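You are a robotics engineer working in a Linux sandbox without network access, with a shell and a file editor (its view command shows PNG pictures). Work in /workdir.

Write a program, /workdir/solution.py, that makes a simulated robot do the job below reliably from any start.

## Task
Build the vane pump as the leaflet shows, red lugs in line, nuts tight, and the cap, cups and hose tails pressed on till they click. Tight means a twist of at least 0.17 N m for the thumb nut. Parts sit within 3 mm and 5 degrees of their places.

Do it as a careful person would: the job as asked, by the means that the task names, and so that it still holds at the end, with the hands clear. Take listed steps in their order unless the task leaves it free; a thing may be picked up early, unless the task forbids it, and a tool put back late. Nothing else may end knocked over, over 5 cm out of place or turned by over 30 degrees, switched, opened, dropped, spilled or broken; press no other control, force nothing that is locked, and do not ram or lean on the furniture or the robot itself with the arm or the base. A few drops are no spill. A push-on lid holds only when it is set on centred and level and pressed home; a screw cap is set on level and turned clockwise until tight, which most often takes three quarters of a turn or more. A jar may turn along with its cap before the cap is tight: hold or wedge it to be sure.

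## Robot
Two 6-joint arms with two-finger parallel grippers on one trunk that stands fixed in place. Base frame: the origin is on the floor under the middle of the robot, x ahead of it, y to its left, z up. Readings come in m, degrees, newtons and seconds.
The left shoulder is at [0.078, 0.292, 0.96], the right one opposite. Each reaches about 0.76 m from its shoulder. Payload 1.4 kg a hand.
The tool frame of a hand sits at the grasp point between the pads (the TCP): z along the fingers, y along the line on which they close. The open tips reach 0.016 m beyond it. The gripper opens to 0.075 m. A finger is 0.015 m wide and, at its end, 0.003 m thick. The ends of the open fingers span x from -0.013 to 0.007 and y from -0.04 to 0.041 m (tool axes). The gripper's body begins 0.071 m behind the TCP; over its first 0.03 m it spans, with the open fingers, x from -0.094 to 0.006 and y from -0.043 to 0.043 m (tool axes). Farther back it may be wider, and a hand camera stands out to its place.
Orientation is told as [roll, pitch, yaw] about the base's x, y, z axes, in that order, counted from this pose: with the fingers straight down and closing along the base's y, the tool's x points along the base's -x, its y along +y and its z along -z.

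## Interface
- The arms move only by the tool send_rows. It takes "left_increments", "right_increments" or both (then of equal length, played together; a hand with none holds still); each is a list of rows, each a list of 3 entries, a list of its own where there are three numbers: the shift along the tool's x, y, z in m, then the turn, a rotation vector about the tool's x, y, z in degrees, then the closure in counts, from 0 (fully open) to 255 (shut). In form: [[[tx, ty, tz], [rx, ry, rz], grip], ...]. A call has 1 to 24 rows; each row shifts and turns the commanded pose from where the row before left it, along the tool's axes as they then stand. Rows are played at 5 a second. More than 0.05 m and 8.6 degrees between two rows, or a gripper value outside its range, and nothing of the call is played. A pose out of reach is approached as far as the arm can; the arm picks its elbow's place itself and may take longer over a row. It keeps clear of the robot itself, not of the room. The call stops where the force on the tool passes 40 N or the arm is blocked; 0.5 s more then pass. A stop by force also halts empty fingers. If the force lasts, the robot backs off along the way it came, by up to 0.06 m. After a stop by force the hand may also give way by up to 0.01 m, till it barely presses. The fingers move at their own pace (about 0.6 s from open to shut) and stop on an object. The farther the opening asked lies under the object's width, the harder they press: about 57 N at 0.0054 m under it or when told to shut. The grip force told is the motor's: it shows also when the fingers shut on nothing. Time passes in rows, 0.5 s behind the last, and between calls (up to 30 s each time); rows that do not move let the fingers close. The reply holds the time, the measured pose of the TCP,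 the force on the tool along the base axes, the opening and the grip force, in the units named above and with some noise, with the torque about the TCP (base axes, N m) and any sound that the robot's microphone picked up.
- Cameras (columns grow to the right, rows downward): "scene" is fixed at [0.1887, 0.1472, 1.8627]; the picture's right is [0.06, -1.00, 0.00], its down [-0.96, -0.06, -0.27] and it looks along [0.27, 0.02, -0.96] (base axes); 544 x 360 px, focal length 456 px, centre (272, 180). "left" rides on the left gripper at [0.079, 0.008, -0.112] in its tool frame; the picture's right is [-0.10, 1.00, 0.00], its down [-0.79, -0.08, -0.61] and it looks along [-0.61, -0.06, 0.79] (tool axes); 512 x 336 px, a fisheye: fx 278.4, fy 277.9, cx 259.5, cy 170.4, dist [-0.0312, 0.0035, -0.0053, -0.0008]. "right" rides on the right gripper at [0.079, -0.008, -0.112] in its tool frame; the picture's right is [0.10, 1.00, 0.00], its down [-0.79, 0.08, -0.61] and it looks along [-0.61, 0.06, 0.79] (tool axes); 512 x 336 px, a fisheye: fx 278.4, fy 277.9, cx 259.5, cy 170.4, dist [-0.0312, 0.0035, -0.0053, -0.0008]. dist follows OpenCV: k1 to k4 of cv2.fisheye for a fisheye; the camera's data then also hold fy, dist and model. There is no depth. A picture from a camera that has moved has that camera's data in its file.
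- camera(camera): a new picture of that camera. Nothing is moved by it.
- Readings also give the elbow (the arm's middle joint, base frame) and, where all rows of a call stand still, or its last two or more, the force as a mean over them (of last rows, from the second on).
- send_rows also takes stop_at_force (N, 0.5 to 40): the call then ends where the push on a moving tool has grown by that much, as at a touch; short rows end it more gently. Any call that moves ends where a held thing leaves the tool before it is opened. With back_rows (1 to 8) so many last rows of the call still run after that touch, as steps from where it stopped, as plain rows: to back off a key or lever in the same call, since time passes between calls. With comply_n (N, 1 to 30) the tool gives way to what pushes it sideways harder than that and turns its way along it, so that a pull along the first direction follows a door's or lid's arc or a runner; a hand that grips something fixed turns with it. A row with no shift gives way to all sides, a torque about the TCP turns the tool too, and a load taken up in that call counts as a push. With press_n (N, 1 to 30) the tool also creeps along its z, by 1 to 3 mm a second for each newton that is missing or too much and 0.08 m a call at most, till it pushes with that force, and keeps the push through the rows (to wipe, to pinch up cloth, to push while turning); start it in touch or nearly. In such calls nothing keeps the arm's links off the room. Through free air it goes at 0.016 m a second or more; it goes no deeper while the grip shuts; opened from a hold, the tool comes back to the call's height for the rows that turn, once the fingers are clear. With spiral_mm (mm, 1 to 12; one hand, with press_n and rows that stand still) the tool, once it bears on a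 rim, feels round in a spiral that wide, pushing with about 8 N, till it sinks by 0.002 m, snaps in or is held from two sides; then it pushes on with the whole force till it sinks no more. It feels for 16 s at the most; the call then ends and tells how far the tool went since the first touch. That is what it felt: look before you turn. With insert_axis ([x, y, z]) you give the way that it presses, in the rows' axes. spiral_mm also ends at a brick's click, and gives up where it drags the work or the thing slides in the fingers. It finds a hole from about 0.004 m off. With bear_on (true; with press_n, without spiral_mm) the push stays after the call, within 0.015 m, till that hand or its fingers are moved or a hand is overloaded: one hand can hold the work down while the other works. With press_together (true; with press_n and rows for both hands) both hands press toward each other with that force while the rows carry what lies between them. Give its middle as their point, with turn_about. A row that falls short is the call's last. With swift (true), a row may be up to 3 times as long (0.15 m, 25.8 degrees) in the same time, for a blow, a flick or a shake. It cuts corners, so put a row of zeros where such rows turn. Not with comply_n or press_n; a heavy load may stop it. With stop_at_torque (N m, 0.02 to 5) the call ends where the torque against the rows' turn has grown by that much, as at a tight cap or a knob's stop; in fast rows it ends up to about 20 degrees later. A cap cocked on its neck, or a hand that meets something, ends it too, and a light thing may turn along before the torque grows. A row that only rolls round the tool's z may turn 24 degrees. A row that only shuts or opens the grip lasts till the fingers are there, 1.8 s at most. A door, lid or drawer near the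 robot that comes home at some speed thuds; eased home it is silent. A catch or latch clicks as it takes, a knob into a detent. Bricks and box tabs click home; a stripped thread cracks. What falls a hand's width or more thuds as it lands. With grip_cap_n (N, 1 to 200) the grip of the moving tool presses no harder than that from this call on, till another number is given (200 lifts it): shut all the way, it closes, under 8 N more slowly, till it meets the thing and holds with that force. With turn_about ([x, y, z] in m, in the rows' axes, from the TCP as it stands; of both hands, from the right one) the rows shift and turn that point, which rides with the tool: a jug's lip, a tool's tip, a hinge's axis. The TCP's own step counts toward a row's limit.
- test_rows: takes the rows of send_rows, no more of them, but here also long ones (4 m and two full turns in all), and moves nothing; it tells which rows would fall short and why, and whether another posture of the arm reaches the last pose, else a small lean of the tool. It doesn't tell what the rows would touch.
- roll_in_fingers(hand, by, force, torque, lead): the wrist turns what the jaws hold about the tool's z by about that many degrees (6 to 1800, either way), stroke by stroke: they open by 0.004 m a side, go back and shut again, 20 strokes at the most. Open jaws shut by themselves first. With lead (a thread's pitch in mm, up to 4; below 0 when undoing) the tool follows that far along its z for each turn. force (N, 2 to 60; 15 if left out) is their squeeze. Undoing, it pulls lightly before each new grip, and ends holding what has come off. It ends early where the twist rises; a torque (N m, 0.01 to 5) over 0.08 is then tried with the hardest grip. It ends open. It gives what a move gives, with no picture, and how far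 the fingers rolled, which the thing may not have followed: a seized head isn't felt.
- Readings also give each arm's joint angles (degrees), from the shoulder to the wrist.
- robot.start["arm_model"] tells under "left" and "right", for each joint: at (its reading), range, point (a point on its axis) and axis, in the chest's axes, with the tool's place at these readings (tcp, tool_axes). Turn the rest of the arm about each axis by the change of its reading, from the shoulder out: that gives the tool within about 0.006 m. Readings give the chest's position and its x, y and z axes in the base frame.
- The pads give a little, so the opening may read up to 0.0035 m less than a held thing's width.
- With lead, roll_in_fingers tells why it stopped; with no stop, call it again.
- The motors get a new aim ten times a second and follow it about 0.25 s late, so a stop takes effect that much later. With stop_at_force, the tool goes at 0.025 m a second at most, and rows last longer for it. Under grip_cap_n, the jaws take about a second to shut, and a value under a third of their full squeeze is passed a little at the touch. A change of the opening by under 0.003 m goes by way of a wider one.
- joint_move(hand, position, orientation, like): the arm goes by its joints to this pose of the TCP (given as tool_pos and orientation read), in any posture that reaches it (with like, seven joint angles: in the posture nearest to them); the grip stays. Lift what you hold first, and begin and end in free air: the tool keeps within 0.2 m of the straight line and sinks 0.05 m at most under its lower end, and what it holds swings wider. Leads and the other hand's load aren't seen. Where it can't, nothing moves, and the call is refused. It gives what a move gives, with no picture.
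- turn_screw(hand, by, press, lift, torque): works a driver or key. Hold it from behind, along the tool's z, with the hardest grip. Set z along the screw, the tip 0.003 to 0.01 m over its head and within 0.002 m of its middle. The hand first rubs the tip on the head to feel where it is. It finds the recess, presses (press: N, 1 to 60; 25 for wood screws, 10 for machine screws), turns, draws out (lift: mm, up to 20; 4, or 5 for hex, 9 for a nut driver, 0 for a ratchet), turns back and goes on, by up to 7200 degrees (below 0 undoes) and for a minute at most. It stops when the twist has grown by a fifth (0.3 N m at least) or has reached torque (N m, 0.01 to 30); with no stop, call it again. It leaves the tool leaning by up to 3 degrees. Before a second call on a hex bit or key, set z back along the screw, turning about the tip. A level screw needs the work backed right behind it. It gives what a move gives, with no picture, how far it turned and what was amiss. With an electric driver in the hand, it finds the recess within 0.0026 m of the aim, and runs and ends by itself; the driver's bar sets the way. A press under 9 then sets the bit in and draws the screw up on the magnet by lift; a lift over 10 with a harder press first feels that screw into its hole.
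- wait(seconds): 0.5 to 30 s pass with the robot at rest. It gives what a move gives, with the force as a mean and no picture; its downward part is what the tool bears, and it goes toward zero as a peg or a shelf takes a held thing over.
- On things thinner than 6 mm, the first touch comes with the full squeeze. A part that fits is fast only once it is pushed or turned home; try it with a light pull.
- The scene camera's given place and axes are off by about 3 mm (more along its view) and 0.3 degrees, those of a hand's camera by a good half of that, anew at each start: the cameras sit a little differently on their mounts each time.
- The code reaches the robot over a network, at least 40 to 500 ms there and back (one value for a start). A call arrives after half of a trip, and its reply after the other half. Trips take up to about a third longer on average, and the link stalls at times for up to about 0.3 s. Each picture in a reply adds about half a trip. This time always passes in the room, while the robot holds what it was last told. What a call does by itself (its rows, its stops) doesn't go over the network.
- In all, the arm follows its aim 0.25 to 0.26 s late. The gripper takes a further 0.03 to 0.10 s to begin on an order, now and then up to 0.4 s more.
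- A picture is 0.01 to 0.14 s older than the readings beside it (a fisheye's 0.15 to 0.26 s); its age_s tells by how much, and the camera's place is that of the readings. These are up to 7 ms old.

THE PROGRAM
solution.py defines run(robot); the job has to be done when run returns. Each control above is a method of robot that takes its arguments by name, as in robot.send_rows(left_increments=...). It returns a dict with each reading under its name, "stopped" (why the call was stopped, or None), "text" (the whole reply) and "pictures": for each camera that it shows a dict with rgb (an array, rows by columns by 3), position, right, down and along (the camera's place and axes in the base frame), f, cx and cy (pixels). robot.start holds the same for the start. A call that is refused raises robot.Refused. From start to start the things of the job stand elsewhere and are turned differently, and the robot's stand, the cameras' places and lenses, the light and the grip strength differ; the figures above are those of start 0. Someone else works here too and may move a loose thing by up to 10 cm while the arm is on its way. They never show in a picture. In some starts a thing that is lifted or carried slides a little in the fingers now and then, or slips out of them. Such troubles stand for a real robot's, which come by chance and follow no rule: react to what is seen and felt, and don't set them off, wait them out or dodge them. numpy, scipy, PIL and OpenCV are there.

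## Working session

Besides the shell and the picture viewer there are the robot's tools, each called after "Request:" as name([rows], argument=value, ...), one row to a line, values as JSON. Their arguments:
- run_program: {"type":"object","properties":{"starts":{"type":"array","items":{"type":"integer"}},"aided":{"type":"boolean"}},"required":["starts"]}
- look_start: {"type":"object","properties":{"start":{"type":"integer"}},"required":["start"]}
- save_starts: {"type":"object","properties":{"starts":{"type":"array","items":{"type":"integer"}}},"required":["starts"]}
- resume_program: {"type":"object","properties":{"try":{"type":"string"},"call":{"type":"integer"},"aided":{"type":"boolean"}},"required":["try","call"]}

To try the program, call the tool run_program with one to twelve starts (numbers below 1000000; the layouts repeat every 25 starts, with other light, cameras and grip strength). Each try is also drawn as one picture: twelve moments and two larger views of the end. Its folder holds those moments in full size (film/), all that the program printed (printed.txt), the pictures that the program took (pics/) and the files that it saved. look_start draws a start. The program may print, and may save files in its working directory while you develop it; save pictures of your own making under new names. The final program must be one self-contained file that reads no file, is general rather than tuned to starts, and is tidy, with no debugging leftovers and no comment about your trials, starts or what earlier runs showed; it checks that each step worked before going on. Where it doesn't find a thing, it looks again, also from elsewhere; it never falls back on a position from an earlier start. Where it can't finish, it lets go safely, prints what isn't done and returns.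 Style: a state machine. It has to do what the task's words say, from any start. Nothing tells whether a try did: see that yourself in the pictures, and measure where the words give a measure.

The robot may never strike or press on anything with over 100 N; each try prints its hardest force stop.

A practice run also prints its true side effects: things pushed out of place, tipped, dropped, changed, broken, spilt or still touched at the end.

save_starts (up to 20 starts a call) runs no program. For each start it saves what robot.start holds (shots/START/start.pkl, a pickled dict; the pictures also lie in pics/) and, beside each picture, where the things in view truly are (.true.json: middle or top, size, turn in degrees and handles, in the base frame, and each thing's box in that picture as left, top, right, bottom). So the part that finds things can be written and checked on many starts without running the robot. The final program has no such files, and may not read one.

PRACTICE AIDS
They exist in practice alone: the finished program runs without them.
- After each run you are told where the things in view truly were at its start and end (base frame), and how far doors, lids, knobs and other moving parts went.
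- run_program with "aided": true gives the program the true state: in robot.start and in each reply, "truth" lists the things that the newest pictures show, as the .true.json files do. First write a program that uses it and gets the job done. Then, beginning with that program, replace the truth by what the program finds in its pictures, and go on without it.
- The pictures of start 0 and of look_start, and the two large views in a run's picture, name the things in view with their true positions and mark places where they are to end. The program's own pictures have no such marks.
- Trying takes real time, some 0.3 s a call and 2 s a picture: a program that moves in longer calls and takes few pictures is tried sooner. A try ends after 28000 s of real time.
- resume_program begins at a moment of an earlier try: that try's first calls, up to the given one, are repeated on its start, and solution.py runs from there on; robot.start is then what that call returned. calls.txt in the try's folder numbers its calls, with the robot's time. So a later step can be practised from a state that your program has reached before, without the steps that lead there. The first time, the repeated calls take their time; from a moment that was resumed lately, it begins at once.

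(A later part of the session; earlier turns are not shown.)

```bash
cd /workdir; cat src/10_geo.py
```

```text
# ---------------------------------------------------------------- poses

def turn(axis, degrees):
    """Rotation matrix about a named axis."""
    c, s = math.cos(math.radians(degrees)), math.sin(math.radians(degrees))
    i, j = {"x": (1, 2), "y": (2, 0), "z": (0, 1)}[axis]
    R = np.eye(3)
    R[i, i], R[i, j], R[j, i], R[j, j] = c, -s, s, c
    return R


def from_rotvec(radians):
    return cv2.Rodrigues(np.asarray(radians, float))[0]


def to_rotvec(R):
    sine = np.array([R[2, 1] - R[1, 2], R[0, 2] - R[2, 0], R[1, 0] - R[0, 1]]) / 2
    size, cosine = math.hypot(*sine), (R[0, 0] + R[1, 1] + R[2, 2] - 1) / 2
    if cosine < -0.9:
        return Rotation.from_matrix(R).as_rotvec()
    return sine * math.atan2(size, cosine) / max(size, 1e-15)


def pose(position=(0, 0, 0), R=None):
    T = np.eye(4)
    T[:3, 3] = position
    if R is not None:
        T[:3, :3] = R
    return T


def inverse(T):
    return pose(-T[:3, :3].T @ T[:3, 3], T[:3, :3].T)


def carry(T, points):
    return np.asarray(points, float) @ T[:3, :3].T + T[:3, 3]


def shifted(T, step):
    """One or many poses, moved by a step."""
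    moved = np.array(T, float)
    moved[..., :3, 3] += step
    return moved


def turned_about(T, R, point):
    return pose(point + R @ (T[:3, 3] - point), R @ T[:3, :3])


def unit(v):
    return v / np.maximum(np.linalg.norm(v, axis=-1, keepdims=True), 1e-12)


def wrap(degrees, period=360.0):
    return (degrees + period / 2) % period - period / 2


def heading(v):
    return math.degrees(math.atan2(v[1], v[0]))


def flat(degrees):
    """Level unit vector with this heading."""
    return turn("z", degrees)[:, 0]


def on_table(T):
    return pose([*T[:2, 3], TABLE], turn("z", heading(T[:, 0])))


def angle_between(a, b):
    return math.degrees(math.acos(np.clip(unit(a) @ unit(b), -1, 1)))


def swing(a, b):
    """Smallest rotation that takes direction a to direction b."""
    return from_rotvec(unit(np.cross(a, b)) * math.radians(angle_between(a, b)))


# ---------------------------------------------------------------- shapes

class Shape:
    """Upright cylinders and prisms, given in mm, with sample points along their edges."""

    def __init__(self, spacing=2.0):
        self.spacing = spacing
        self.rounds, self.prisms, self.edges = [], [], []

    def circle(self, x, y, r, z, weight=1.0, dark=0):
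        """dark: 1 where the inside is the darker side, -1 where the outside is."""
        count = max(10, int(2 * math.pi * round(r) / self.spacing))
        a = np.arange(count) * 2 * math.pi / count
        out = np.stack([np.cos(a), np.sin(a), 0 * a], 1)
        self.edges.append(((out * r + [x, y, z]) * MM, np.cross(UP, out), -out * dark, np.full(count, weight)))
        return self

    def line(self, a, b, weight=1.0, dark=(0, 0, 0)):
        a, b = np.array(a, float), np.array(b, float)
        count = max(2, int(np.linalg.norm(b - a) / self.spacing + 0.01))
        t = (np.arange(count)[:, None] + 0.5) / count
        self.edges.append(((a + t * (b - a)) * MM, np.tile(unit(b - a), (count, 1)),
                           np.tile(np.array(dark, float), (count, 1)), np.full(count, weight)))
        return self

    def outline(self, corners, z, weight=1.0, dark=0):
        """corners run anticlockwise."""
        for a, b in zip(corners, corners[1:] + corners[:1]):
            inward = unit(np.array([a[1] - b[1], b[0] - a[0], 0.0]))
            self.line((*a, z), (*b, z), weight, inward * dark)
        return self

    def cylinder(self, x, y, r, z0, z1, top=1.0, side=1.0, foot=1.0, bore=None):
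        """top, side and foot weigh its edges; bore is (x, y, r) of a hole that one can see through."""
        self.rounds.append((x * MM, y * MM, r * MM, z0 * MM, z1 * MM, side, bore and [v * MM for v in bore]))
        for z, weight in ((z1, top), (z0, foot)):
            if weight:
                self.circle(x, y, r, z, weight)
        return self

    def prism(self, corners, z0, z1, top=1.0, side=1.0, foot=1.0):
        self.prisms.append((np.array(corners, float) * MM, z0 * MM, z1 * MM))
        for z, weight in ((z1, top), (z0, foot)):
            if weight:
                self.outline(corners, z, weight)
        for corner in corners if side else ():
            self.line((*corner, z0), (*corner, z1), side)
        return self

    def add(self, other, T):
        """Joins another shape that stands upright at T."""
        def moved(*plan):
            return carry(T, [*plan, 0])[:2]

        z, R = T[2, 3], T[:3, :3]
        self.rounds += [(*moved(x, y), r, z0 + z, z1 + z, side, bore and [*moved(*bore[:2]), bore[2]])
                        for x, y, r, z0, z1, side, bore in other.rounds]
        self.prisms += [(np.array([moved(*c) for c in corners]), z0 + z, z1 + z) for corners, z0, z1 in other.prisms]
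        self.edges += [(carry(T, points), runs @ R.T, dark @ R.T, weights) for points, runs, dark, weights in other.edges]
        return self

    def samples(self, eye):
        """Edge points, their directions, darker sides and weights, with the outlines seen from eye."""
        edges = list(self.edges)
        for x, y, r, z0, z1, weight, _ in self.rounds:
            if not weight:
                continue
            distance = math.hypot(eye[0] - x, eye[1] - y)
            count = max(1, int((z1 - z0) / (self.spacing * MM) + 0.01))
            z = z0 + (np.arange(count) + 0.5) / count * (z1 - z0)
            for sign in (-1, 1):
                a = math.atan2(eye[1] - y, eye[0] - x) + sign * math.acos(min(1.0, r / max(distance, 1e-9)))
                points = np.stack([0 * z + x + r * math.cos(a), 0 * z + y + r * math.sin(a), z], 1)
                edges.append((points, np.tile(UP, (count, 1)), np.zeros((count, 3)), np.full(count, weight)))
        return [np.concatenate(column) for column in zip(*edges)]

    def pieces(self):
        """Corner points of convex pieces that make up the solids."""
        rim = np.array([flat(a)[:2] for a in range(0, 361, 15)])
        plans = list(self.prisms)
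        for x, y, r, z0, z1, _, bore in self.rounds:
            outer = rim * r + [x, y]
            if bore:
                inner = rim * bore[2] + bore[:2]
                plans += [(np.r_[outer[k:k + 2], inner[k:k + 2]], z0, z1) for k in range(len(rim) - 1)]
            else:
                plans.append((outer, z0, z1))
        for corners, z0, z1 in plans:
            yield np.c_[np.tile(corners, (2, 1)), np.repeat([z0, z1], len(corners))]

    def spans(self, start, step, grow):
        """For each solid, the range of t in which start + t * step is inside it."""
        step = np.where(np.abs(step) < 1e-9, 1e-9, step)

        def between(z0, z1):
            a, b = (z0 - grow - start[:, 2]) / step[:, 2], (z1 + grow - start[:, 2]) / step[:, 2]
            return np.minimum(a, b), np.maximum(a, b)

        def within(x, y, r):
            ox, oy = start[:, 0] - x, start[:, 1] - y
            a = step[:, 0] ** 2 + step[:, 1] ** 2
            b = (ox * step[:, 0] + oy * step[:, 1]) / a
            square = b * b - (ox * ox + oy * oy - r * r) / a
            root = np.where(square > 0, np.sqrt(np.abs(square)), -1e6)
            return -b - root, -b + root

        for x, y, r, z0, z1, _, bore in self.rounds:
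            (a, b), (c, d) = between(z0, z1), within(x, y, r + grow)
            enter, leave = np.maximum(a, c), np.minimum(b, d)
            if bore:
                c, d = within(bore[0], bore[1], bore[2] - grow)
                yield enter, np.minimum(leave, c)
                yield np.maximum(enter, d), leave
            else:
                yield enter, leave
        for corners, z0, z1 in self.prisms:
            enter, leave = between(z0, z1)
            for a, b in zip(corners, np.roll(corners, -1, 0)):
                out = unit(np.array([b[1] - a[1], a[0] - b[0]]))
                rate = step[:, :2] @ out
                t = (grow - (start[:, :2] - a) @ out) / np.where(np.abs(rate) < 1e-12, 1e-12, rate)
                enter = np.where(rate < 0, np.maximum(enter, t), enter)
                leave = np.where(rate < 0, leave, np.minimum(leave, t))
            yield enter, leave

    def upper_side(self, T):
        """Some points well inside the outline on what faces up when the shape lies at T, in its own frame."""
        corners = carry(T, np.concatenate(list(self.pieces())))
        axes = [np.arange(a, b, MM) for a, b in zip(corners.min(0), corners.max(0))]
        start = carry(inverse(T), np.stack(np.meshgrid(axes[0], axes[1], [corners[:, 2].max()]), -1).reshape(-1, 3))
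        down = np.tile(-T[2, :3], (len(start), 1))
        depth = np.min([np.where(a < b, a, np.inf) for a, b in self.spans(start, down, -1.2 * MM)], 0)
        hit = np.random.default_rng(0).permutation(np.flatnonzero(np.isfinite(depth)))[:80]
        return start[hit] + down[hit] * (depth[hit, None] - 1.2 * MM)

    def hides(self, points, eye, grow=-0.1 * MM, skip=0.0):
        """Which points lie behind this shape as seen from eye, leaving out the first skip metres."""
        step = eye - points
        first = skip / np.linalg.norm(step, axis=1)
        hidden = np.zeros(len(points), bool)
        for enter, leave in self.spans(points, step, grow):
            hidden |= np.maximum(enter, first) < np.minimum(leave, 1)
        return hidden


def rectangle(x0, x1, y0, y1):
    return [(x0, y0), (x1, y0), (x1, y1), (x0, y1)]


# ---------------------------------------------------------------- pictures

class Picture:
    """A camera's picture; eye is the camera's pose (right, down, along) as best known."""

    def __init__(self, data):
        self.rgb = np.ascontiguousarray(data["rgb"])
        self.size = self.rgb.shape[:2]
        self.focal = np.array([data["f"], data.get("fy", data["f"])])
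        self.centre = np.array([data["cx"], data["cy"]]) - 0.5
        self.dist = np.asarray(data["dist"], float) if data.get("model") == "fisheye" else None
        axes = np.stack([data["right"], data["down"], data["along"]], 1)
        self.eye = pose(data["position"], Rotation.from_matrix(axes).as_matrix())
        lit = cv2.morphologyEx((self.rgb.max(2) > 2).astype(np.uint8), cv2.MORPH_CLOSE, np.ones((9, 9)))
        self.free = cv2.erode(lit, np.ones((7, 7)), borderValue=0) > 0
        self.wood = np.zeros(3, np.float32)

    def tones(self):
        smooth = cv2.GaussianBlur(self.rgb.astype(np.float32), (0, 0), 0.6)
        return smooth @ np.float32([[0.3, 1, -1], [0.5, 0, 2], [0.2, -1, -1]])

    def hues_of(self, rgb):
        """How much bluer, greener and brighter than the bench's wood these colours are, as logarithms."""
        return np.log(np.asarray(rgb, np.float32) + 8) @ np.float32([[-1, -0.5, 0], [0, 1, 1], [1, -0.5, 0]]) - self.wood

    def bent(self, angle):
        return angle * (1 + sum(k * angle ** (2 * i + 2) for i, k in enumerate(self.dist)))

    def pixels(self, local):
        """Pixels of points given in the camera's axes."""
        if self.dist is None:
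            return self.centre + self.focal * local[..., :2] / np.maximum(local[..., 2:], 1e-6)
        r = np.maximum(np.hypot(local[..., 0], local[..., 1]), 1e-12)
        angle = np.arctan2(r, local[..., 2])
        radius = self.bent(np.minimum(angle, 1.3)) + np.maximum(angle - 1.3, 0)
        return self.centre + self.focal * local[..., :2] * (radius / r)[..., None]

    def project(self, points):
        return self.pixels(carry(inverse(self.eye), points))

    def rays(self, pixels):
        """Directions of sight through these pixels, in the base frame."""
        xy = (np.asarray(pixels, float) - self.centre) / self.focal
        r = np.maximum(np.linalg.norm(xy, axis=-1, keepdims=True), 1e-9)
        angle = np.arctan(r) if self.dist is None else r.copy()
        for _ in range(0 if self.dist is None else 8):
            angle += r - self.bent(angle)
        return np.concatenate([xy / r * np.sin(angle), np.cos(angle)], -1) @ self.eye[:3, :3].T

    def on_level(self, pixels, z):
        rays = self.rays(pixels)
        return self.eye[:3, 3] + rays * (z - self.eye[2, 3]) / np.minimum(rays[..., 2:], -1e-3)

    def shows(self, pixels):
        x, y = np.round(pixels[..., 0]).astype(int), np.round(pixels[..., 1]).astype(int)
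        inside = (x >= 0) & (y >= 0) & (x < self.size[1]) & (y < self.size[0])
        return inside & self.free[np.clip(y, 0, self.size[0] - 1), np.clip(x, 0, self.size[1] - 1)]

    def hide(self, points, margin):
        """Leaves the convex outline of these points out of all measuring."""
        hull = cv2.convexHull(np.clip(np.round(self.project(points)), -2000, 2000).astype(np.int32))
        mask = cv2.fillConvexPoly(np.zeros(self.size, np.uint8), hull, 1)
        cv2.polylines(mask, [hull], True, 1, 2 * margin + 1)
        self.free = self.free & (mask == 0)

    def without_edges(self, shape, T):
        """The same picture with the edges of a known shape left out of all measuring."""
        points, runs = visible_edges(self, shape, T)[:2]
        ends = np.stack([self.project(carry(T, points + runs * step * MM)) for step in (-1.2, 1.2)], 1)
        other = copy.copy(self)
        other.free = self.free & (cv2.polylines(np.zeros(self.size, np.uint8), np.round(ends).astype(np.int32), False, 1, 2) == 0)
        return other

    def edges(self, corner, size):
        """How clearly an edge runs through each pixel of a window, for eight directions of its normal."""
        pixels = np.stack(np.meshgrid(*(c + np.arange(n) for c, n in zip(corner, size))), -1)
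        field, shown = edge_field(read(self.tones, pixels), 0.04), self.shows(pixels)
        return [np.where(shown, np.clip(field @ np.float32([math.cos(a), math.sin(a)]), 0, 1) ** 3, np.float32(0.15))
                for a in np.arange(8) * math.pi / 4]


def edge_field(tones, faint):
    """Each pixel's edge as a vector of length up to one, at twice the angle of its normal."""
    gx, gy = (cv2.Sobel(tones, -1, *d) / 8 / (tones[..., :1] + 30) for d in ((1, 0), (0, 1)))
    xx, xy, yy = (gx * gx).sum(2), (gx * gy).sum(2), (gy * gy).sum(2)
    return np.stack([xx - yy, 2 * xy], -1) / (xx + yy + faint ** 2)[..., None]


def read(image, pixels):
    """Values of an image between its pixels; pixels is an array of rows of (x, y)."""
    return cv2.remap(image, np.ascontiguousarray(pixels, np.float32), None, cv2.INTER_CUBIC,
                     borderMode=cv2.BORDER_REPLICATE)


# ---------------------------------------------------------------- fitting shapes to edges

def edge_offsets(picture, pixels, normals, dark, reach):
    """Colour steps across each edge point: their offsets in pixels and their strengths."""
    s = np.arange(-reach - 1, reach + 1.01, 0.5)
    along = normals[:, ::-1] * [-1, 1]
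    line = pixels[:, None] + s[:, None] * normals[:, None]
    tones = sum(read(picture.tones, line + k * along[:, None]) for k in (-1, 0, 1)) / 3
    slope = tones[:, 2:] - tones[:, :-2]
    strength = np.where(slope[..., 0] * dark[:, None] > 0, 0, np.linalg.norm(slope, axis=2))
    a, b, c = strength[:, :-2], strength[:, 1:-1], strength[:, 2:]
    peak = (b >= a) & (b > c)
    offsets = s[2:-2] + np.where(peak, 0.25 * (a - c) / np.minimum(a - 2 * b + c, -1e-9), 0)
    return offsets, np.where(peak, b / (tones[:, 2:-2, 0] + 30), 0)


def visible_edges(picture, shape, T, blockers=()):
    """The shape's edge points that nothing hides, in its own frame."""
    eye = carry(inverse(T), picture.eye[:3, 3])
    points, runs, dark, weights = shape.samples(eye)
    keep = ~shape.hides(points, eye) & ~shape.hides(points, eye, 0.8 * MM, 8 * MM)
    for other, place in blockers:
        into = inverse(place)
        keep &= ~other.hides(carry(into @ T, points), carry(into, picture.eye[:3, 3]), 1.2 * MM)
    return points[keep], runs[keep], dark[keep], weights[keep]


def edge_pixels(picture, T, points, runs, dark):
    pixels = picture.project(carry(T, points))
    normals = unit(picture.project(carry(T, points + runs * 1e-4)) - pixels)[:, ::-1] * [1, -1]
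    return pixels, normals, np.sign(((picture.project(carry(T, points + dark * 1e-4)) - pixels) * normals).sum(1))


def best_shifts(picture, shape, T, reach, blockers=(), count=1, blur=1.0):
    """Turns of the shape about the camera that lay its edges best on the picture's: (score, pose)."""
    points, runs, dark, weights = visible_edges(picture, shape, T, blockers)
    pixels, normals, _ = edge_pixels(picture, T, points, runs, dark)
    if len(pixels) < 4:
        return [(0.0, T)]
    bins = np.round(np.arctan2(normals[:, 1], normals[:, 0]) * 8 / math.pi).astype(int) % 8
    places = np.clip(np.round(pixels).astype(int), -reach - 1, np.array(picture.size[::-1]) + reach)
    maps = picture.edges(places.min(0) - reach, np.ptp(places, axis=0) + 2 * reach + 1)
    score = np.zeros((2 * reach + 1,) * 2, np.float32)
    for (x, y), k, weight in zip(places - places.min(0), bins, weights):
        score += weight * maps[k][y:y + 2 * reach + 1, x:x + 2 * reach + 1]
    score = cv2.GaussianBlur(score, (0, 0), blur) / max(weights.sum(), 1)
    peaks = np.argwhere(score >= cv2.dilate(score, np.ones((5, 5))))
    peaks = peaks[np.argsort(-score[tuple(peaks.T)])][:count]
    middle = pixels.mean(0)
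    return [(float(score[y, x]), turned_about(T, swing(picture.rays(middle), picture.rays(
        middle + [x - reach, y - reach])), picture.eye[:3, 3])) for y, x in peaks]


def spread(turns, slides, axes=np.eye(3)):
    """Covariance of a pose from its deviations in degrees about and mm along these axes."""
    root = np.kron(np.eye(2), axes) * np.r_[turns, slides]
    return root @ root.T + 1e-8 * np.eye(6)


def twisted(T, twist, pivot):
    return shifted(turned_about(T, from_rotvec(np.radians(twist[:3])), pivot), twist[3:] * MM)


def twist_between(A, B, pivot):
    """The turn (degrees) about the pivot and the shift (mm) that take pose A to pose B."""
    D = B @ inverse(A)
    return np.r_[np.degrees(to_rotvec(D[:3, :3])), (carry(D, pivot) - pivot) / MM]


class Fit:
    """A shape's pose, fitted to a picture's edges, given an expected pose and its spread about a pivot."""

    def __init__(self, picture, shape, expected, covariance, pivot=None, start=None, blockers=(), reach=4):
        self.pivot = expected[:3, 3] if pivot is None else pivot
        self.pose = expected if start is None else start
        self.support = self.seen = self.surprise = 0.0
        prior = self.prior = self.information = np.linalg.inv(covariance)
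        widths = [w for w in (8, 6, 4, 3) if w <= reach] + [2, 2, 1.5, 1.5]
        for step, width in enumerate(widths):
            if step % 3 == 0:
                points, runs, dark, weights = visible_edges(picture, shape, self.pose, blockers)
            if len(points) < 4:
                return
            pixels, normals, darker = edge_pixels(picture, self.pose, points, runs, dark)
            offsets, strength = edge_offsets(picture, pixels, normals, darker, math.ceil(width))
            pick = (np.sqrt(np.minimum(strength, 0.2)) * np.exp(-(offsets / width) ** 2)).argmax(1)[:, None]
            offsets, strength = (np.take_along_axis(v, pick, 1)[:, 0] for v in (offsets, strength))
            shown = weights * picture.shows(pixels)
            clear = np.clip((strength - 0.015) / 0.06, 0, 1)
            rates = np.stack([((picture.project(carry(twisted(self.pose, d, self.pivot), points)) - pixels)
                               * normals).sum(1) for d in np.eye(6) * 0.01], 1) / 0.01
            away = twist_between(expected, self.pose, self.pivot)
            change = np.zeros(6)
            for _ in range(3):
                left = offsets - rates @ change
                trust = shown * clear / (1 + (left / (0.3 * width)) ** 2) / 0.8
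                self.information = prior + rates.T @ (rates * trust[:, None])
                change = np.linalg.solve(self.information, rates.T @ (trust * offsets) - prior @ away)
            self.pose = twisted(self.pose, change, self.pivot)
            self.seen = float(shown.sum())
            self.support = float((shown * clear * np.exp(-(left / 0.9) ** 2)).sum() / max(self.seen, 1))
            self.surprise = math.sqrt((away + change) @ prior @ (away + change))

    @property
    def doubt(self):
        """Covariance of the fitted pose about the pivot, allowing for errors that neighbouring edge points share."""
        return np.linalg.inv(self.prior + (self.information - self.prior) / 4)
```

```bash
cd /workdir; cat src/40_cal.py src/45_find.py; cat dev/ed.py dev/l1.py dev/b0.py dev/b2.py dev/shots.py dev/x2.py dev/build.py
```

```text
# ---------------------------------------------------------------- learning where the hands truly are

class Calibration:
    """Finds the pump's place and both arms' misreadings from the hand cameras' views of the pump."""

    SIZES = np.r_[FLAW_SIZES, 0.1, 0.1, 0.1, 0.3, 0.3, 0.4]
    EACH = len(SIZES)

    def __init__(self, arms, pump):
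        self.arms, self.views = arms, []
        self.prior = np.r_[np.tile(np.r_[USUAL_FLAWS, np.zeros(6)], 2), pump[:2, 3] / MM, heading(pump[:, 0])]
        self.firmness = np.diag(np.r_[self.SIZES, self.SIZES, 50, 50, 10] ** -2.0)
        self.values, self.covariance = self.prior.copy(), np.linalg.inv(self.firmness)

    def pump_of(self, values):
        return pose([values[-3] * MM, values[-2] * MM, TABLE], turn("z", values[-1]))

    @property
    def pump(self):
        return self.pump_of(self.values)

    def share_of(self, arm, values):
        """An arm's flaws and its camera's place."""
        own = values[self.EACH * self.arms.index(arm):][:self.EACH]
        return own[:-6], twisted(arm.first_mount, own[-6:], arm.first_mount[:3, 3])

    def seen_pump(self, arm, q, values):
        """The pump's pose in the camera's axes."""
        flaws, mount = self.share_of(arm, values)
        return inverse(flawed_pose(arm.side, q, flaws) @ mount) @ self.pump_of(values)

    def linearised(self, arm, reading):
        q, first = joint_angles(arm.side, reading), self.EACH * self.arms.index(arm)
        here, rates = self.seen_pump(arm, q, self.values), np.zeros((6, len(self.values)))
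        for i in [*range(first, first + self.EACH), -3, -2, -1]:
            moved = self.seen_pump(arm, q, self.values + 0.01 * np.eye(len(self.values))[i])
            rates[:, i] = twist_between(here, moved, np.zeros(3)) / 0.01
        return here, rates

    def doubt(self, picture):
        """Covariance of the pump's pose about the camera, as this picture will show it."""
        rates, axes = self.linearised(picture.arm, picture.reading)[1], np.kron(np.eye(2), picture.eye[:3, :3])
        return axes @ rates @ self.covariance @ rates.T @ axes.T + spread([0.25] * 3, [1.0] * 3)

    def add(self, picture, fit):
        axes = np.kron(np.eye(2), picture.eye[:3, :3])
        noise = axes.T @ np.linalg.inv(fit.information) @ axes * 4 + spread([0.07] * 3, [0.3] * 3)
        self.views.append({"arm": picture.arm, "reading": picture.reading, "weight": np.linalg.inv(noise),
                           "seen": inverse(picture.eye) @ fit.pose, "at": self.values + 99})
        for _ in range(3):
            self.solve()
        for arm in self.arms:
            arm.errors, arm.mount = self.share_of(arm, self.values)

    def learn(self, picture):
        """Fits the pump's shape to a picture and takes that in; None where it is not seen well."""
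        picture.arm.place(picture)
        if share_shown(picture, BASE, self.pump) < 0.3:
            return None
        fit = locate(picture, BASE, self.pump, self.doubt(picture))
        if fit.support < 0.6:
            return None
        self.add(picture, fit)
        return fit

    def solve(self):
        firmness, pull = self.firmness.copy(), self.firmness @ (self.prior - self.values)
        for view in self.views:
            if np.abs(view["at"] - self.values).max() > 2:
                here, view["rates"] = self.linearised(view["arm"], view["reading"])
                view["at"], view["miss"] = self.values, twist_between(here, view["seen"], np.zeros(3))
                view.setdefault("fresh", True)
            miss = view["miss"] - view["rates"] @ (self.values - view["at"])
            trust = 1.0 if view["fresh"] else 1 / (1 + miss @ view["weight"] @ miss / 25)
            view["fresh"] = False
            firmness += trust * view["rates"].T @ view["weight"] @ view["rates"]
            pull += trust * view["rates"].T @ view["weight"] @ miss
        self.covariance = np.linalg.inv(firmness)
        self.values = self.values + self.covariance @ pull


def locate(picture, shape, expected, doubt, blockers=()):
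    """The best fit of a large shape whose pose about the camera is in doubt by this covariance."""
    eye = picture.eye[:3, 3]
    loose = math.sqrt(np.diag(doubt)[:3].max()) + math.sqrt(np.diag(doubt)[3:].max()) / 4
    starts = [(1.0, expected)]
    if loose > 0.8:
        turns = (0,) if loose < 1.5 else (-5, -2.5, 0, 2.5, 5)
        starts = [found for a in turns for found in best_shifts(
            picture, shape, turned_about(expected, turn("z", a), expected[:3, 3]), min(50, int(15 * loose)), blockers,
            blur=1.5)]
    starts = sorted(starts, key=lambda found: -found[0])[:3]
    fits = [Fit(picture, shape, expected, doubt * 4, eye, start, blockers, 6) for _, start in starts]
    return Fit(picture, shape, expected, doubt * 16, eye, max(fits, key=lambda fit: fit.support).pose, blockers)


# ---------------------------------------------------------------- finding the pump

CELL = 2.5 * MM
BENCH = np.float32(np.mgrid[0.14:0.92:CELL, -0.66:0.74:CELL, TABLE:1].transpose(1, 2, 3, 0)[:, :, 0])


def cells_around(reach):
    """The offsets, in mm, of the bench's cells up to so many mm from one of them."""
    count = math.ceil(reach * MM / CELL)
    return np.moveaxis(np.mgrid[-count:count + 1, -count:count + 1], 0, -1) * CELL / MM


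def on_bench(picture, image, z=TABLE):
    """An image laid on the bench's grid, and where the picture shows that grid."""
    pixels = picture.project(BENCH + UP * (z - TABLE))
    return read(image, pixels), picture.shows(pixels)


def learn_wood(arm, pictures):
    """Takes the bench's colour in this arm's camera as the measure of all other colours."""
    within_reach = np.linalg.norm(BENCH[..., :2] - [0.5, 0], axis=-1) < 0.4
    own = [picture for picture in pictures if picture.arm is arm]
    colours = np.concatenate([rgb[shown & within_reach] for rgb, shown in (on_bench(p, p.rgb) for p in own)])
    arm.wood = arm.wood + own[0].hues_of(np.median(colours, 0))
    for picture in own:
        arm.place(picture)


def pump_guesses(pictures):
    """Poses at which the pump's blue base may lie, the likeliest first."""
    blue, seen = np.zeros(BENCH.shape[:2], np.float32), np.ones(BENCH.shape[:2], np.float32)
    for picture in pictures:
        colours, shown = on_bench(picture, picture.rgb, TABLE + DECK * MM)
        blue += shown * (np.abs(picture.hues_of(colours) - [0.76, 0, -0.2]) < [0.15, 0.1, 0.6]).all(-1)
        seen += shown
    guesses = []
    for yaw in range(-90, 90, 10):
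        local = np.abs(cells_around(160) @ turn("z", yaw)[:2, :2])
        deck = (local < [62, 115]).all(-1) * 2.0 - (local < [85, 138]).all(-1)
        score = cv2.filter2D(blue / seen, -1, deck)
        guesses.append((score.max(), yaw, BENCH[np.unravel_index(score.argmax(), score.shape)]))
    return [pose(middle, turn("z", yaw + half)) for _, yaw, middle in sorted(guesses, key=lambda g: -g[0])[:3]
            for half in (0, 180)]


def share_shown(picture, shape, T):
    return picture.shows(picture.project(carry(T, shape.samples(UP)[0]))).mean()


def best_fit(pictures, shape, guesses, blockers=()):
    """The best fit of the pump's shape near any of these poses, and the picture that shows it."""
    tried = []
    for rank, guess in itertools.product(range(min(len(pictures), 3)), guesses):
        picture = sorted(pictures, key=lambda p: -share_shown(p, shape, guess) ** 2 / math.dist(p.eye[:3, 3], guess[:3, 3]))[rank]
        tried.append((locate(picture, shape, guess, spread([3] * 3, [15] * 3), blockers), picture))
        if tried[-1][0].support > 0.72 and tried[-1][0].seen > 100:
            break
    return max(tried, key=lambda entry: entry[0].support * min(entry[0].seen, 100))


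def find_pump(arms, pictures):
    """A calibration from all these pictures, or None where they do not show the pump."""
    fit, first = best_fit(pictures, BASE, pump_guesses(pictures))
    if fit.support < 0.55:
        return None
    calibration = Calibration(arms, fit.pose)
    calibration.add(first, fit)
    near = [p for p in pictures if p is not first and math.dist(p.eye[:3, 3], fit.pose[:3, 3]) < 0.48]
    near.sort(key=lambda p: math.dist(p.eye[:3, 3], fit.pose[:3, 3]) / max(share_shown(p, BASE, fit.pose), 0.01))
    for _ in range(2):
        near = [picture for picture in near if not calibration.learn(picture)]
    return calibration
def sub(f,a,b,n=1):
    f='/workdir/src/'+f; s=open(f).read(); assert s.count(a)>=1,(f,a)
    if n==1: assert s.count(a)==1,(f,a,s.count(a))
    open(f,'w').write(s.replace(a,b))
def between(f,a,b,new):
    f='/workdir/src/'+f; s=open(f).read(); assert s.count(a)==1,(f,a,s.count(a)); i=s.index(a); j=s.index(b,i+1) if b else len(s)
    open(f,'w').write(s[:i]+new+s[j:])
from shots import *
import time
for d in shots('048_*','hover'):
    kind=d['seat'].kind
    if kind not in (RING,PLATE): continue
    p=d['p']; T=d['poses'][0]; th=Thing(kind,T)
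    tr=[t for t in d['truth'] if t['name']==kind.name]
    if not tr or math.dist(tr[0]['centre'],th.middle)>.02: continue
    ty=tr[0]['yaw']+90; y0=heading(T[:,0]); t0=time.time()
    turns=[Thing(kind,turned_about(T,turn('z',a),th.middle)) for a in range(0,360,8)]
    sc=np.array([best_shifts(p,*t.solid,4)[0][0] for t in turns])
    eye=p.eye[:3,3]
    def red(t):
        pts=np.array([[-55.7,y,z] for y in (-3,0,3) for z in np.linspace(1.5,kind.height*0+(27 if kind is RING else 6),4)]+[[x,y,29.3 if kind is RING else 7.3] for y in (-3,0,3) for x in (-54.5,-53,-51.5)])*MM
        px=p.project(carry(t.pose,pts)); ok=p.shows(px)&~kind.shape.hides(pts,carry(inverse(t.pose),eye),-0.3*MM)
        return paint_at(p,px[ok],'red') if ok.sum()>2 else -1
    r=np.array([red(t) for t in turns]); t1=time.time()-t0
    pk=[k for k in np.argsort(-sc) if sc[k]>=sc[k-1] and sc[k]>=sc[(k+1)%45]][:6]
    out=[]
    for k in pk:
        s,f=glimpse(p,turns[k],2,4)
        out.append('%4.0f e%.2f s%.2f r%.2f'%(wrap(heading(s.pose[:,0])-ty),sc[k],f.support,red(s)))
    print(d['f'][18:],kind.name[:5],'err %4.0f'%wrap(y0-ty),'redmax %.2f@%.0f'%(r.max(),wrap(y0+8*r.argmax()-ty)),' | '.join(out),'%.1f %.1f'%(t1,time.time()-t0))
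from ds import *
KINDS={s.kind.name:s.kind for s in SEATS}
class Cal: pass
def bench(s):
    d,P,err,mounts=pickle.load(open('../v/bench%d.pkl'%s,'rb')); B=Bench.__new__(Bench); B.__dict__=d; B.calibration=Cal(); B.calibration.pump=B.pump=P
    B.things=[Thing(KINDS[n],T,sc) for n,T,sc in B.things]; B.stands=[(RACK if r else HOLDER,T) for r,T in B.stands]; arms=[]
    for side,e,m in zip(SIGN,err,mounts):
        a=Arm.__new__(Arm); a.side,a.errors,a.mount=side,e,m; arms.append(a)
    B.clutter=B.clutter_heights()
    return B,arms
if __name__=='__main__':
    ims=[]
    for s in range(25):
        B,arms=bench(s); im=cv2.applyColorMap(np.uint8(np.sqrt(B.relief().layers[0][100:950:3,100:1600:3]/255)*255),cv2.COLORMAP_TURBO)[...,::-1].copy()
        for p in B.spots(NUT): cv2.circle(im,(int((p[1]+.7)*1000/3),int((p[0]-.1)*1000/3)),3,(255,255,255),-1)
        ims.append(im[::-1,::-1].copy())
    mont(ims,'/workdir/v/a.png',5,0.8,list(range(25)))
from b0 import *
import sys
def short(k): return k.name.split()[-1 if 'tail' not in k.name else 0][:3]
for s in eval(sys.argv[1]):
    B,arms=bench(s); out=[]; t0=time.time(); J=Job.__new__(Job); J.arms,J.bench=arms,B
    for seat in SEATS:
        for n in range(5):
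            J.route=Route(arms,B,seat); own=B.things_of(seat.kind); st=J.route.start(own) or J.clearing_pick(own); R=J.route
            if st is None:
                t=own[0]; out.append('%s:NONE(%d,%d;seat %.1f)'%(short(seat.kind),*(t.middle[:2]*1e3),R.direct.min())); B.things.remove(t); break
            t,a,tool,w=st.thing,st.arm,st.tool,st.width; note=R.note; B.things.remove(t); R.relief=B.relief(); lean=math.degrees(math.atan2(-tool[2,0],-tool[2,2]))
            L=Load.__new__(Load); L.arm,L.place,L.width=a,inverse(tool)@t.pose,w
            d=R.destination(L,np.inf if st.makeshift else 0)
            if d is None: out.append('%s:NODEST'%short(t.kind)); break
            if note[0]>6.5 or not d[2] or n: out.append('%s%s%d[%.1f+%.1f]%s'%(short(t.kind),a.side[0].upper(),lean,note[1],R.note[1],'' if d[2] else '>'))
            if d[2] and seat.hold=='thread':
                S=Spanner(a,R.relief,d.pose[:3,3],6); out.append('(%d:%d)'%(S.lean,S.first-S.last))
            if d[2]: break
            B.things.append(Thing(t.kind,d[0]))
        try:
            a,tool=fingertip_hold(arms,B.relief(),seat.kind,B.pump@seat.place); lean=math.degrees(math.atan2(-tool[2,0],-tool[2,2]))
            if lean>21: out.append('push-%s%d'%(short(seat.kind),lean))
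        except Interrupted: out.append('NOPUSH-'+short(seat.kind))
        B.fitted.append(seat)
    print(s,'%.0fs'%(time.time()-t0),' '.join(out),flush=True)
import load; from sol import *
import pickle,glob,sys,re
np.set_printoptions(linewidth=220,suppress=True,precision=1)
def shot(f):
    d=pickle.load(open(f,'rb')); p=Picture.__new__(Picture); D=d['pic']; p.rgb=cv2.imdecode(D.pop('png'),1); fr=D.pop('free'); p.__dict__.update(D)
    p.free=np.unpackbits(fr)[:p.size[0]*p.size[1]].reshape(p.size)>0; d['p']=p; d['seat']=SEATS[min(d['fitted'],19)]; d['f']=f
    return d
def shots(pattern,tag=None):
    for f in sorted(glob.glob('/workdir/runs/'+pattern+'/s*.pkl')):
        d=shot(f)
        if tag is None or d['tag']==tag: yield d
def true_pump(d):
    P=d['pump']; return pose([round(P[0,3]/.05)*.05+.0003,round((P[1,3]+.005)/.05)*.05-.005,TABLE+.0007])
def pump_shape(n):
    sh=base_shape()
    for s in SEATS[:n]: sh.add(s.kind.shape,s.place)
    return sh

def run(robot):
    out = sys.stdout; sys.stdout = open('log.txt', 'w', buffering=1)
    job = Job(Tap(robot)); JOB.append(job); job.survey(); b = job.bench
    spots = b.spots(NUT)
    arm = job.arm
    spot = min(spots, key=lambda s: abs(math.dist(s[:2], arm_axis(arm.side)[:2]) - 0.44) + 0.3 * math.dist(s, b.pump[:3, 3]))
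    relief = b.relief(); print(spot, file=out)
    for lean in (-15, -5, 5, 15, 25, 35, 45):
        R = hand_axes(heading(spot - arm_axis(arm.side)), lean); T = pose(spot + UP * 0.013, R)
        if not np.isfinite(tool_costs(arm, relief, shifted(T[None], UP * .006), 6)[0][0]): print(lean, 'no room', file=out); continue
        arm.travel(shifted(T, UP * 0.03), relief, opening=6)
        p = arm.picture(); pump = job.sight_pump(p); dz = twist_between(b.pump, pump, p.tool[:3, 3])[5]
        t = Touch(arm, T, spot, flat(0)); t.feel_from(12); res = []
        for N in (2, 5, 2):
            t.follow([(*t.now[:2], t.now[2] - 0.5)] * 3, N); res.append((arm.pose[2, 3] - TABLE) / MM)
        P = arm.pose; print('lean %.1f' % math.degrees(math.atan2(-P[2, 0], -P[2, 2])), 'depth', np.array(res), 'pump dz %.1f' % dz, 'model %.1f' % (-hand_points(arm.side, 6) @ P[2, :3] / MM).max(), 'box %.1f' % (-np.array([[7, 0, 16], [-7, 0, 16]]) @ P[2, :3]).max(), arm.joints.round(), file=out)
        arm.rise(30)
    sys.stdout = out
import glob,sys,re
final=len(sys.argv)>1; out=''
for f in sorted(glob.glob('/workdir/src/*.py')):
    if final and 'dbg' in f: continue
    out+=open(f).read()
if final:
    out=''.join(l for l in out.splitlines(True) if not re.match(r'\s*dbg\w*\(',l) and '# dbg' not in l)
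    out=re.sub(r'\n{4,}','\n\n\n',out); assert 'dbg' not in out
compile(out,'solution.py','exec'); open('/workdir/solution.py','w').write(out); print(len(out.splitlines()),'lines')
```

```bash
cd /workdir; grep -h -B1 -A8 "carbon vane" runs/048_start5[0-8]/log.txt | grep -v "^#\|settle" | head -0; for s in 50 53 56 57; do awk '/^## /{v=($3=="carbon")} v && /goal lift|   try|   sink|!!|release|check /' runs/048_start$s/log.txt | cut -c1-170; echo; done
```

```text
   goal lift 19.4 True [4.3 4.3] slide 1.2
   try (0, 0) [-4.6  0.4  0.3] [ 2.4 -1.  -4.4] [  0.4   2.  -13.7  -0.2  -0.1   0.7]
   release [ 0.4  2.  16.3 -0.2 -0.1  0.7] h 16.5
   check None None True False False OK
   goal lift 14.5 True [4.9 4.9] slide 1.0
   try (0, 0) [-3.1 -0.2 -0.8] [ 3.2  1.1 -5.8] [ -0.9  -1.9 -16.1   0.4  -0.   -0.9]
   release [-0.9 -1.9 13.9  0.4 -0.  -0.9] h 15.3
   check 0.6669797897330687 None True False False OK
   goal lift 12.6 True [2. 2.] slide 0.6
   try (0, 0) [-3.9 -0.1 -0.5] [ 4.6  0.1 -5.7] [ -0.2   0.6 -16.7   0.2   0.1   0.5]
   sink [ 0.1  0.8 11.8  0.  -0.1 -0. ] h 12.9 [-2.6  1.4  4.5]
   release [ 0.1  0.8 11.8  0.  -0.1 -0. ] h 12.9
   check None None True False False OK
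   goal lift 15.1 True [6.3 6.3] slide 0.7
   try (0, 0) [-0.4  0.2 -4.9] [ 2.6 -3.5 -7.4] [  1.3  -1.  -15.4  -0.5  -0.2   0.1]
   release [ 1.3 -1.  14.6 -0.5 -0.2  0.1] h 16.6
   check None None True False False OK

   goal lift 15.3 True [2.4 2.4] slide 0.2
   try (0, 0) [-2.5  1.  -1.4] [ 1.9  1.3 -5.3] [  0.   -0.9 -14.5  -0.1  -0.1  -0.4]
   sink [-0.5 -0.9 10.7 -0.1 -0.1 -0. ] h 12.6 [0.3 0.1 4. ]
   release [-0.5 -0.9 10.7 -0.1 -0.1 -0. ] h 12.6
   check None None True False False OK
   goal lift 0.0 False [7.9 inf] slide 0.6
   goal lift 14.5 True [3.8 3.8] slide 0.3
   try (0, 0) [-2.3 -2.  -4.5] [ 2.4  0.5 -6.5] [ -1.7  -2.2 -15.2   0.2   0.1  -0.9]
   sink [-1.6 -1.9 14.7  0.  -0.  -0. ] h 16.7 [ 3.4 -2.6  4. ]
   release [-1.6 -1.9 14.7  0.  -0.  -0. ] h 16.7
   check -0.6647246737480073 None True False False OK
   goal lift 0.0 False [6.7 inf] slide 0.5
   goal lift 16.4 True [2.6 2.6] slide 0.5
   try (0, 0) [-2.3  1.5 -1.7] [ 3.7 -0.3 -6.1] [ -0.2   0.8 -14.9   0.2   0.    0.4]
   release [-0.2  0.8 15.1  0.2  0.   0.4] h 17.1
   check None None True False False OK
   goal lift 14.8 True [4.1 4.1] slide 0.5
   try (0, 0) [-1.8 -0.7 -2. ] [ 4.6 -1.3 -2.1] [  0.3   0.7 -11.5  -0.4  -0.3   0.3]
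   sink [-0.7  2.6 12.3  0.  -0.5  0. ] h 14.3 [-0.5 -1.9  2.9]
   release [-0.7  2.6 12.3  0.  -0.5  0. ] h 14.3
   check None None True False False OK

   goal lift 18.7 True [4.5 4.5] slide 0.6
   try (0, 0) [-3.1  0.3 -0.4] [ 3.4 -2.  -0.7] [ 5.3  0.6 -1.5 -1.1 -0.   0.4]
   try (-2, 0) [-4.5  1.  -0.7] [ 2.6 -1.6 -0.5] [ 3.7  0.9 -1.4 -0.6  0.1  0.2]
   try (0, 2.5) [-3.4  2.1 -0.8] [ 1.6 -0.3 -0.5] [ 3.8  2.8 -1.6 -0.6 -0.1  0.5]
   try (0, -2.5) [-2.8 -2.2 -0.7] [ 3.2 -3.2 -5.9] [  1.4  -0.2 -15.4  -0.5  -0.    0.8]
   release [ 1.4 -0.2 14.6 -0.5 -0.   0.8] h 15.9
   check None None True False False OK
   goal lift 19.8 True [6. 6.] slide 0.2
   try (0, 0) [-4.8  0.   0.8] [3.7 1.4 1.6] [ 4.1 -1.6  0.  -0.7 -0.1 -0.6]
   try (-2, 0) [-7.   0.3  0.9] [ 0.1 -0.5  1. ] [ -1.3  -4.1 -12.8  -0.    0.4  -1.2]
   release [-1.3 -4.1 17.2 -0.   0.4 -1.2] h 16.9
   check -0.20028707632280263 None True False False OK
   goal lift 14.5 True [3.8 3.8] slide 0.5
   try (0, 0) [-2.   0.5 -0.8] [ 3.1  1.1 -7.8] [ -1.4   2.1 -16.2   0.3  -0.    0.4]
   release [-1.4  2.1 13.8  0.3 -0.   0.4] h 15.2
   check -0.4377544101115127 None True False False OK
   goal lift 18.2 True [6.2 6.2] slide 1.1
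   try (0, 0) [-3.4  0.1  0.2] [ 3.7 -3.1 -4.7] [  1.9  -1.1 -14.6  -0.5  -0.1  -0.3]
   release [ 1.9 -1.1 15.4 -0.5 -0.1 -0.3] h 15.7
   check None None True False False OK

   goal lift 19.8 True [4.5 4.5] slide 1.2
   try (0, 0) [-3.5  1.4  2.5] [ 4.5 -0.7 -2. ] [  2.5   2.3 -12.3  -0.7  -0.1   0.8]
   release [ 2.5  2.3 17.7 -0.7 -0.1  0.8] h 15.7
   check None None True False False OK
   goal lift 17.2 True [4.7 4.7] slide 1.6
   try (0, 0) [-3.4 -0.2  2.7] [ 1.6 -3.1  1.6] [-3.7 -4.8 -9.8  0.7  0.2 -1. ]
   release [-3.7 -4.8 20.2  0.7  0.2 -1. ] h 18.0
   check None None True False False OK
   goal lift 15.0 True [2.4 2.4] slide 1.5
   try (0, 0) [-3.1 -1.   2.8] [4.9 1.9 2.2] [-1.4  2.8 -3.6  0.4  0.1  0.7]
   sink [-1.8  3.7 14.8 -0.  -0.1  0.4] h 12.5 [-3.8  3.5  2.5]
   release [-1.8  3.7 14.8 -0.  -0.1  0.4] h 12.5
   check None None True False False OK
   goal lift 17.4 True [5.7 5.7] slide 1.1
   try (0, 0) [-0.1 -0.7 -5.6] [ 1.5 -4.3 -7.4] [  1.5  -2.9 -13.2  -0.5   0.1  -0.5]
   release [ 1.5 -2.9 16.8 -0.5  0.1 -0.5] h 18.8
   check None None True False False OK
```

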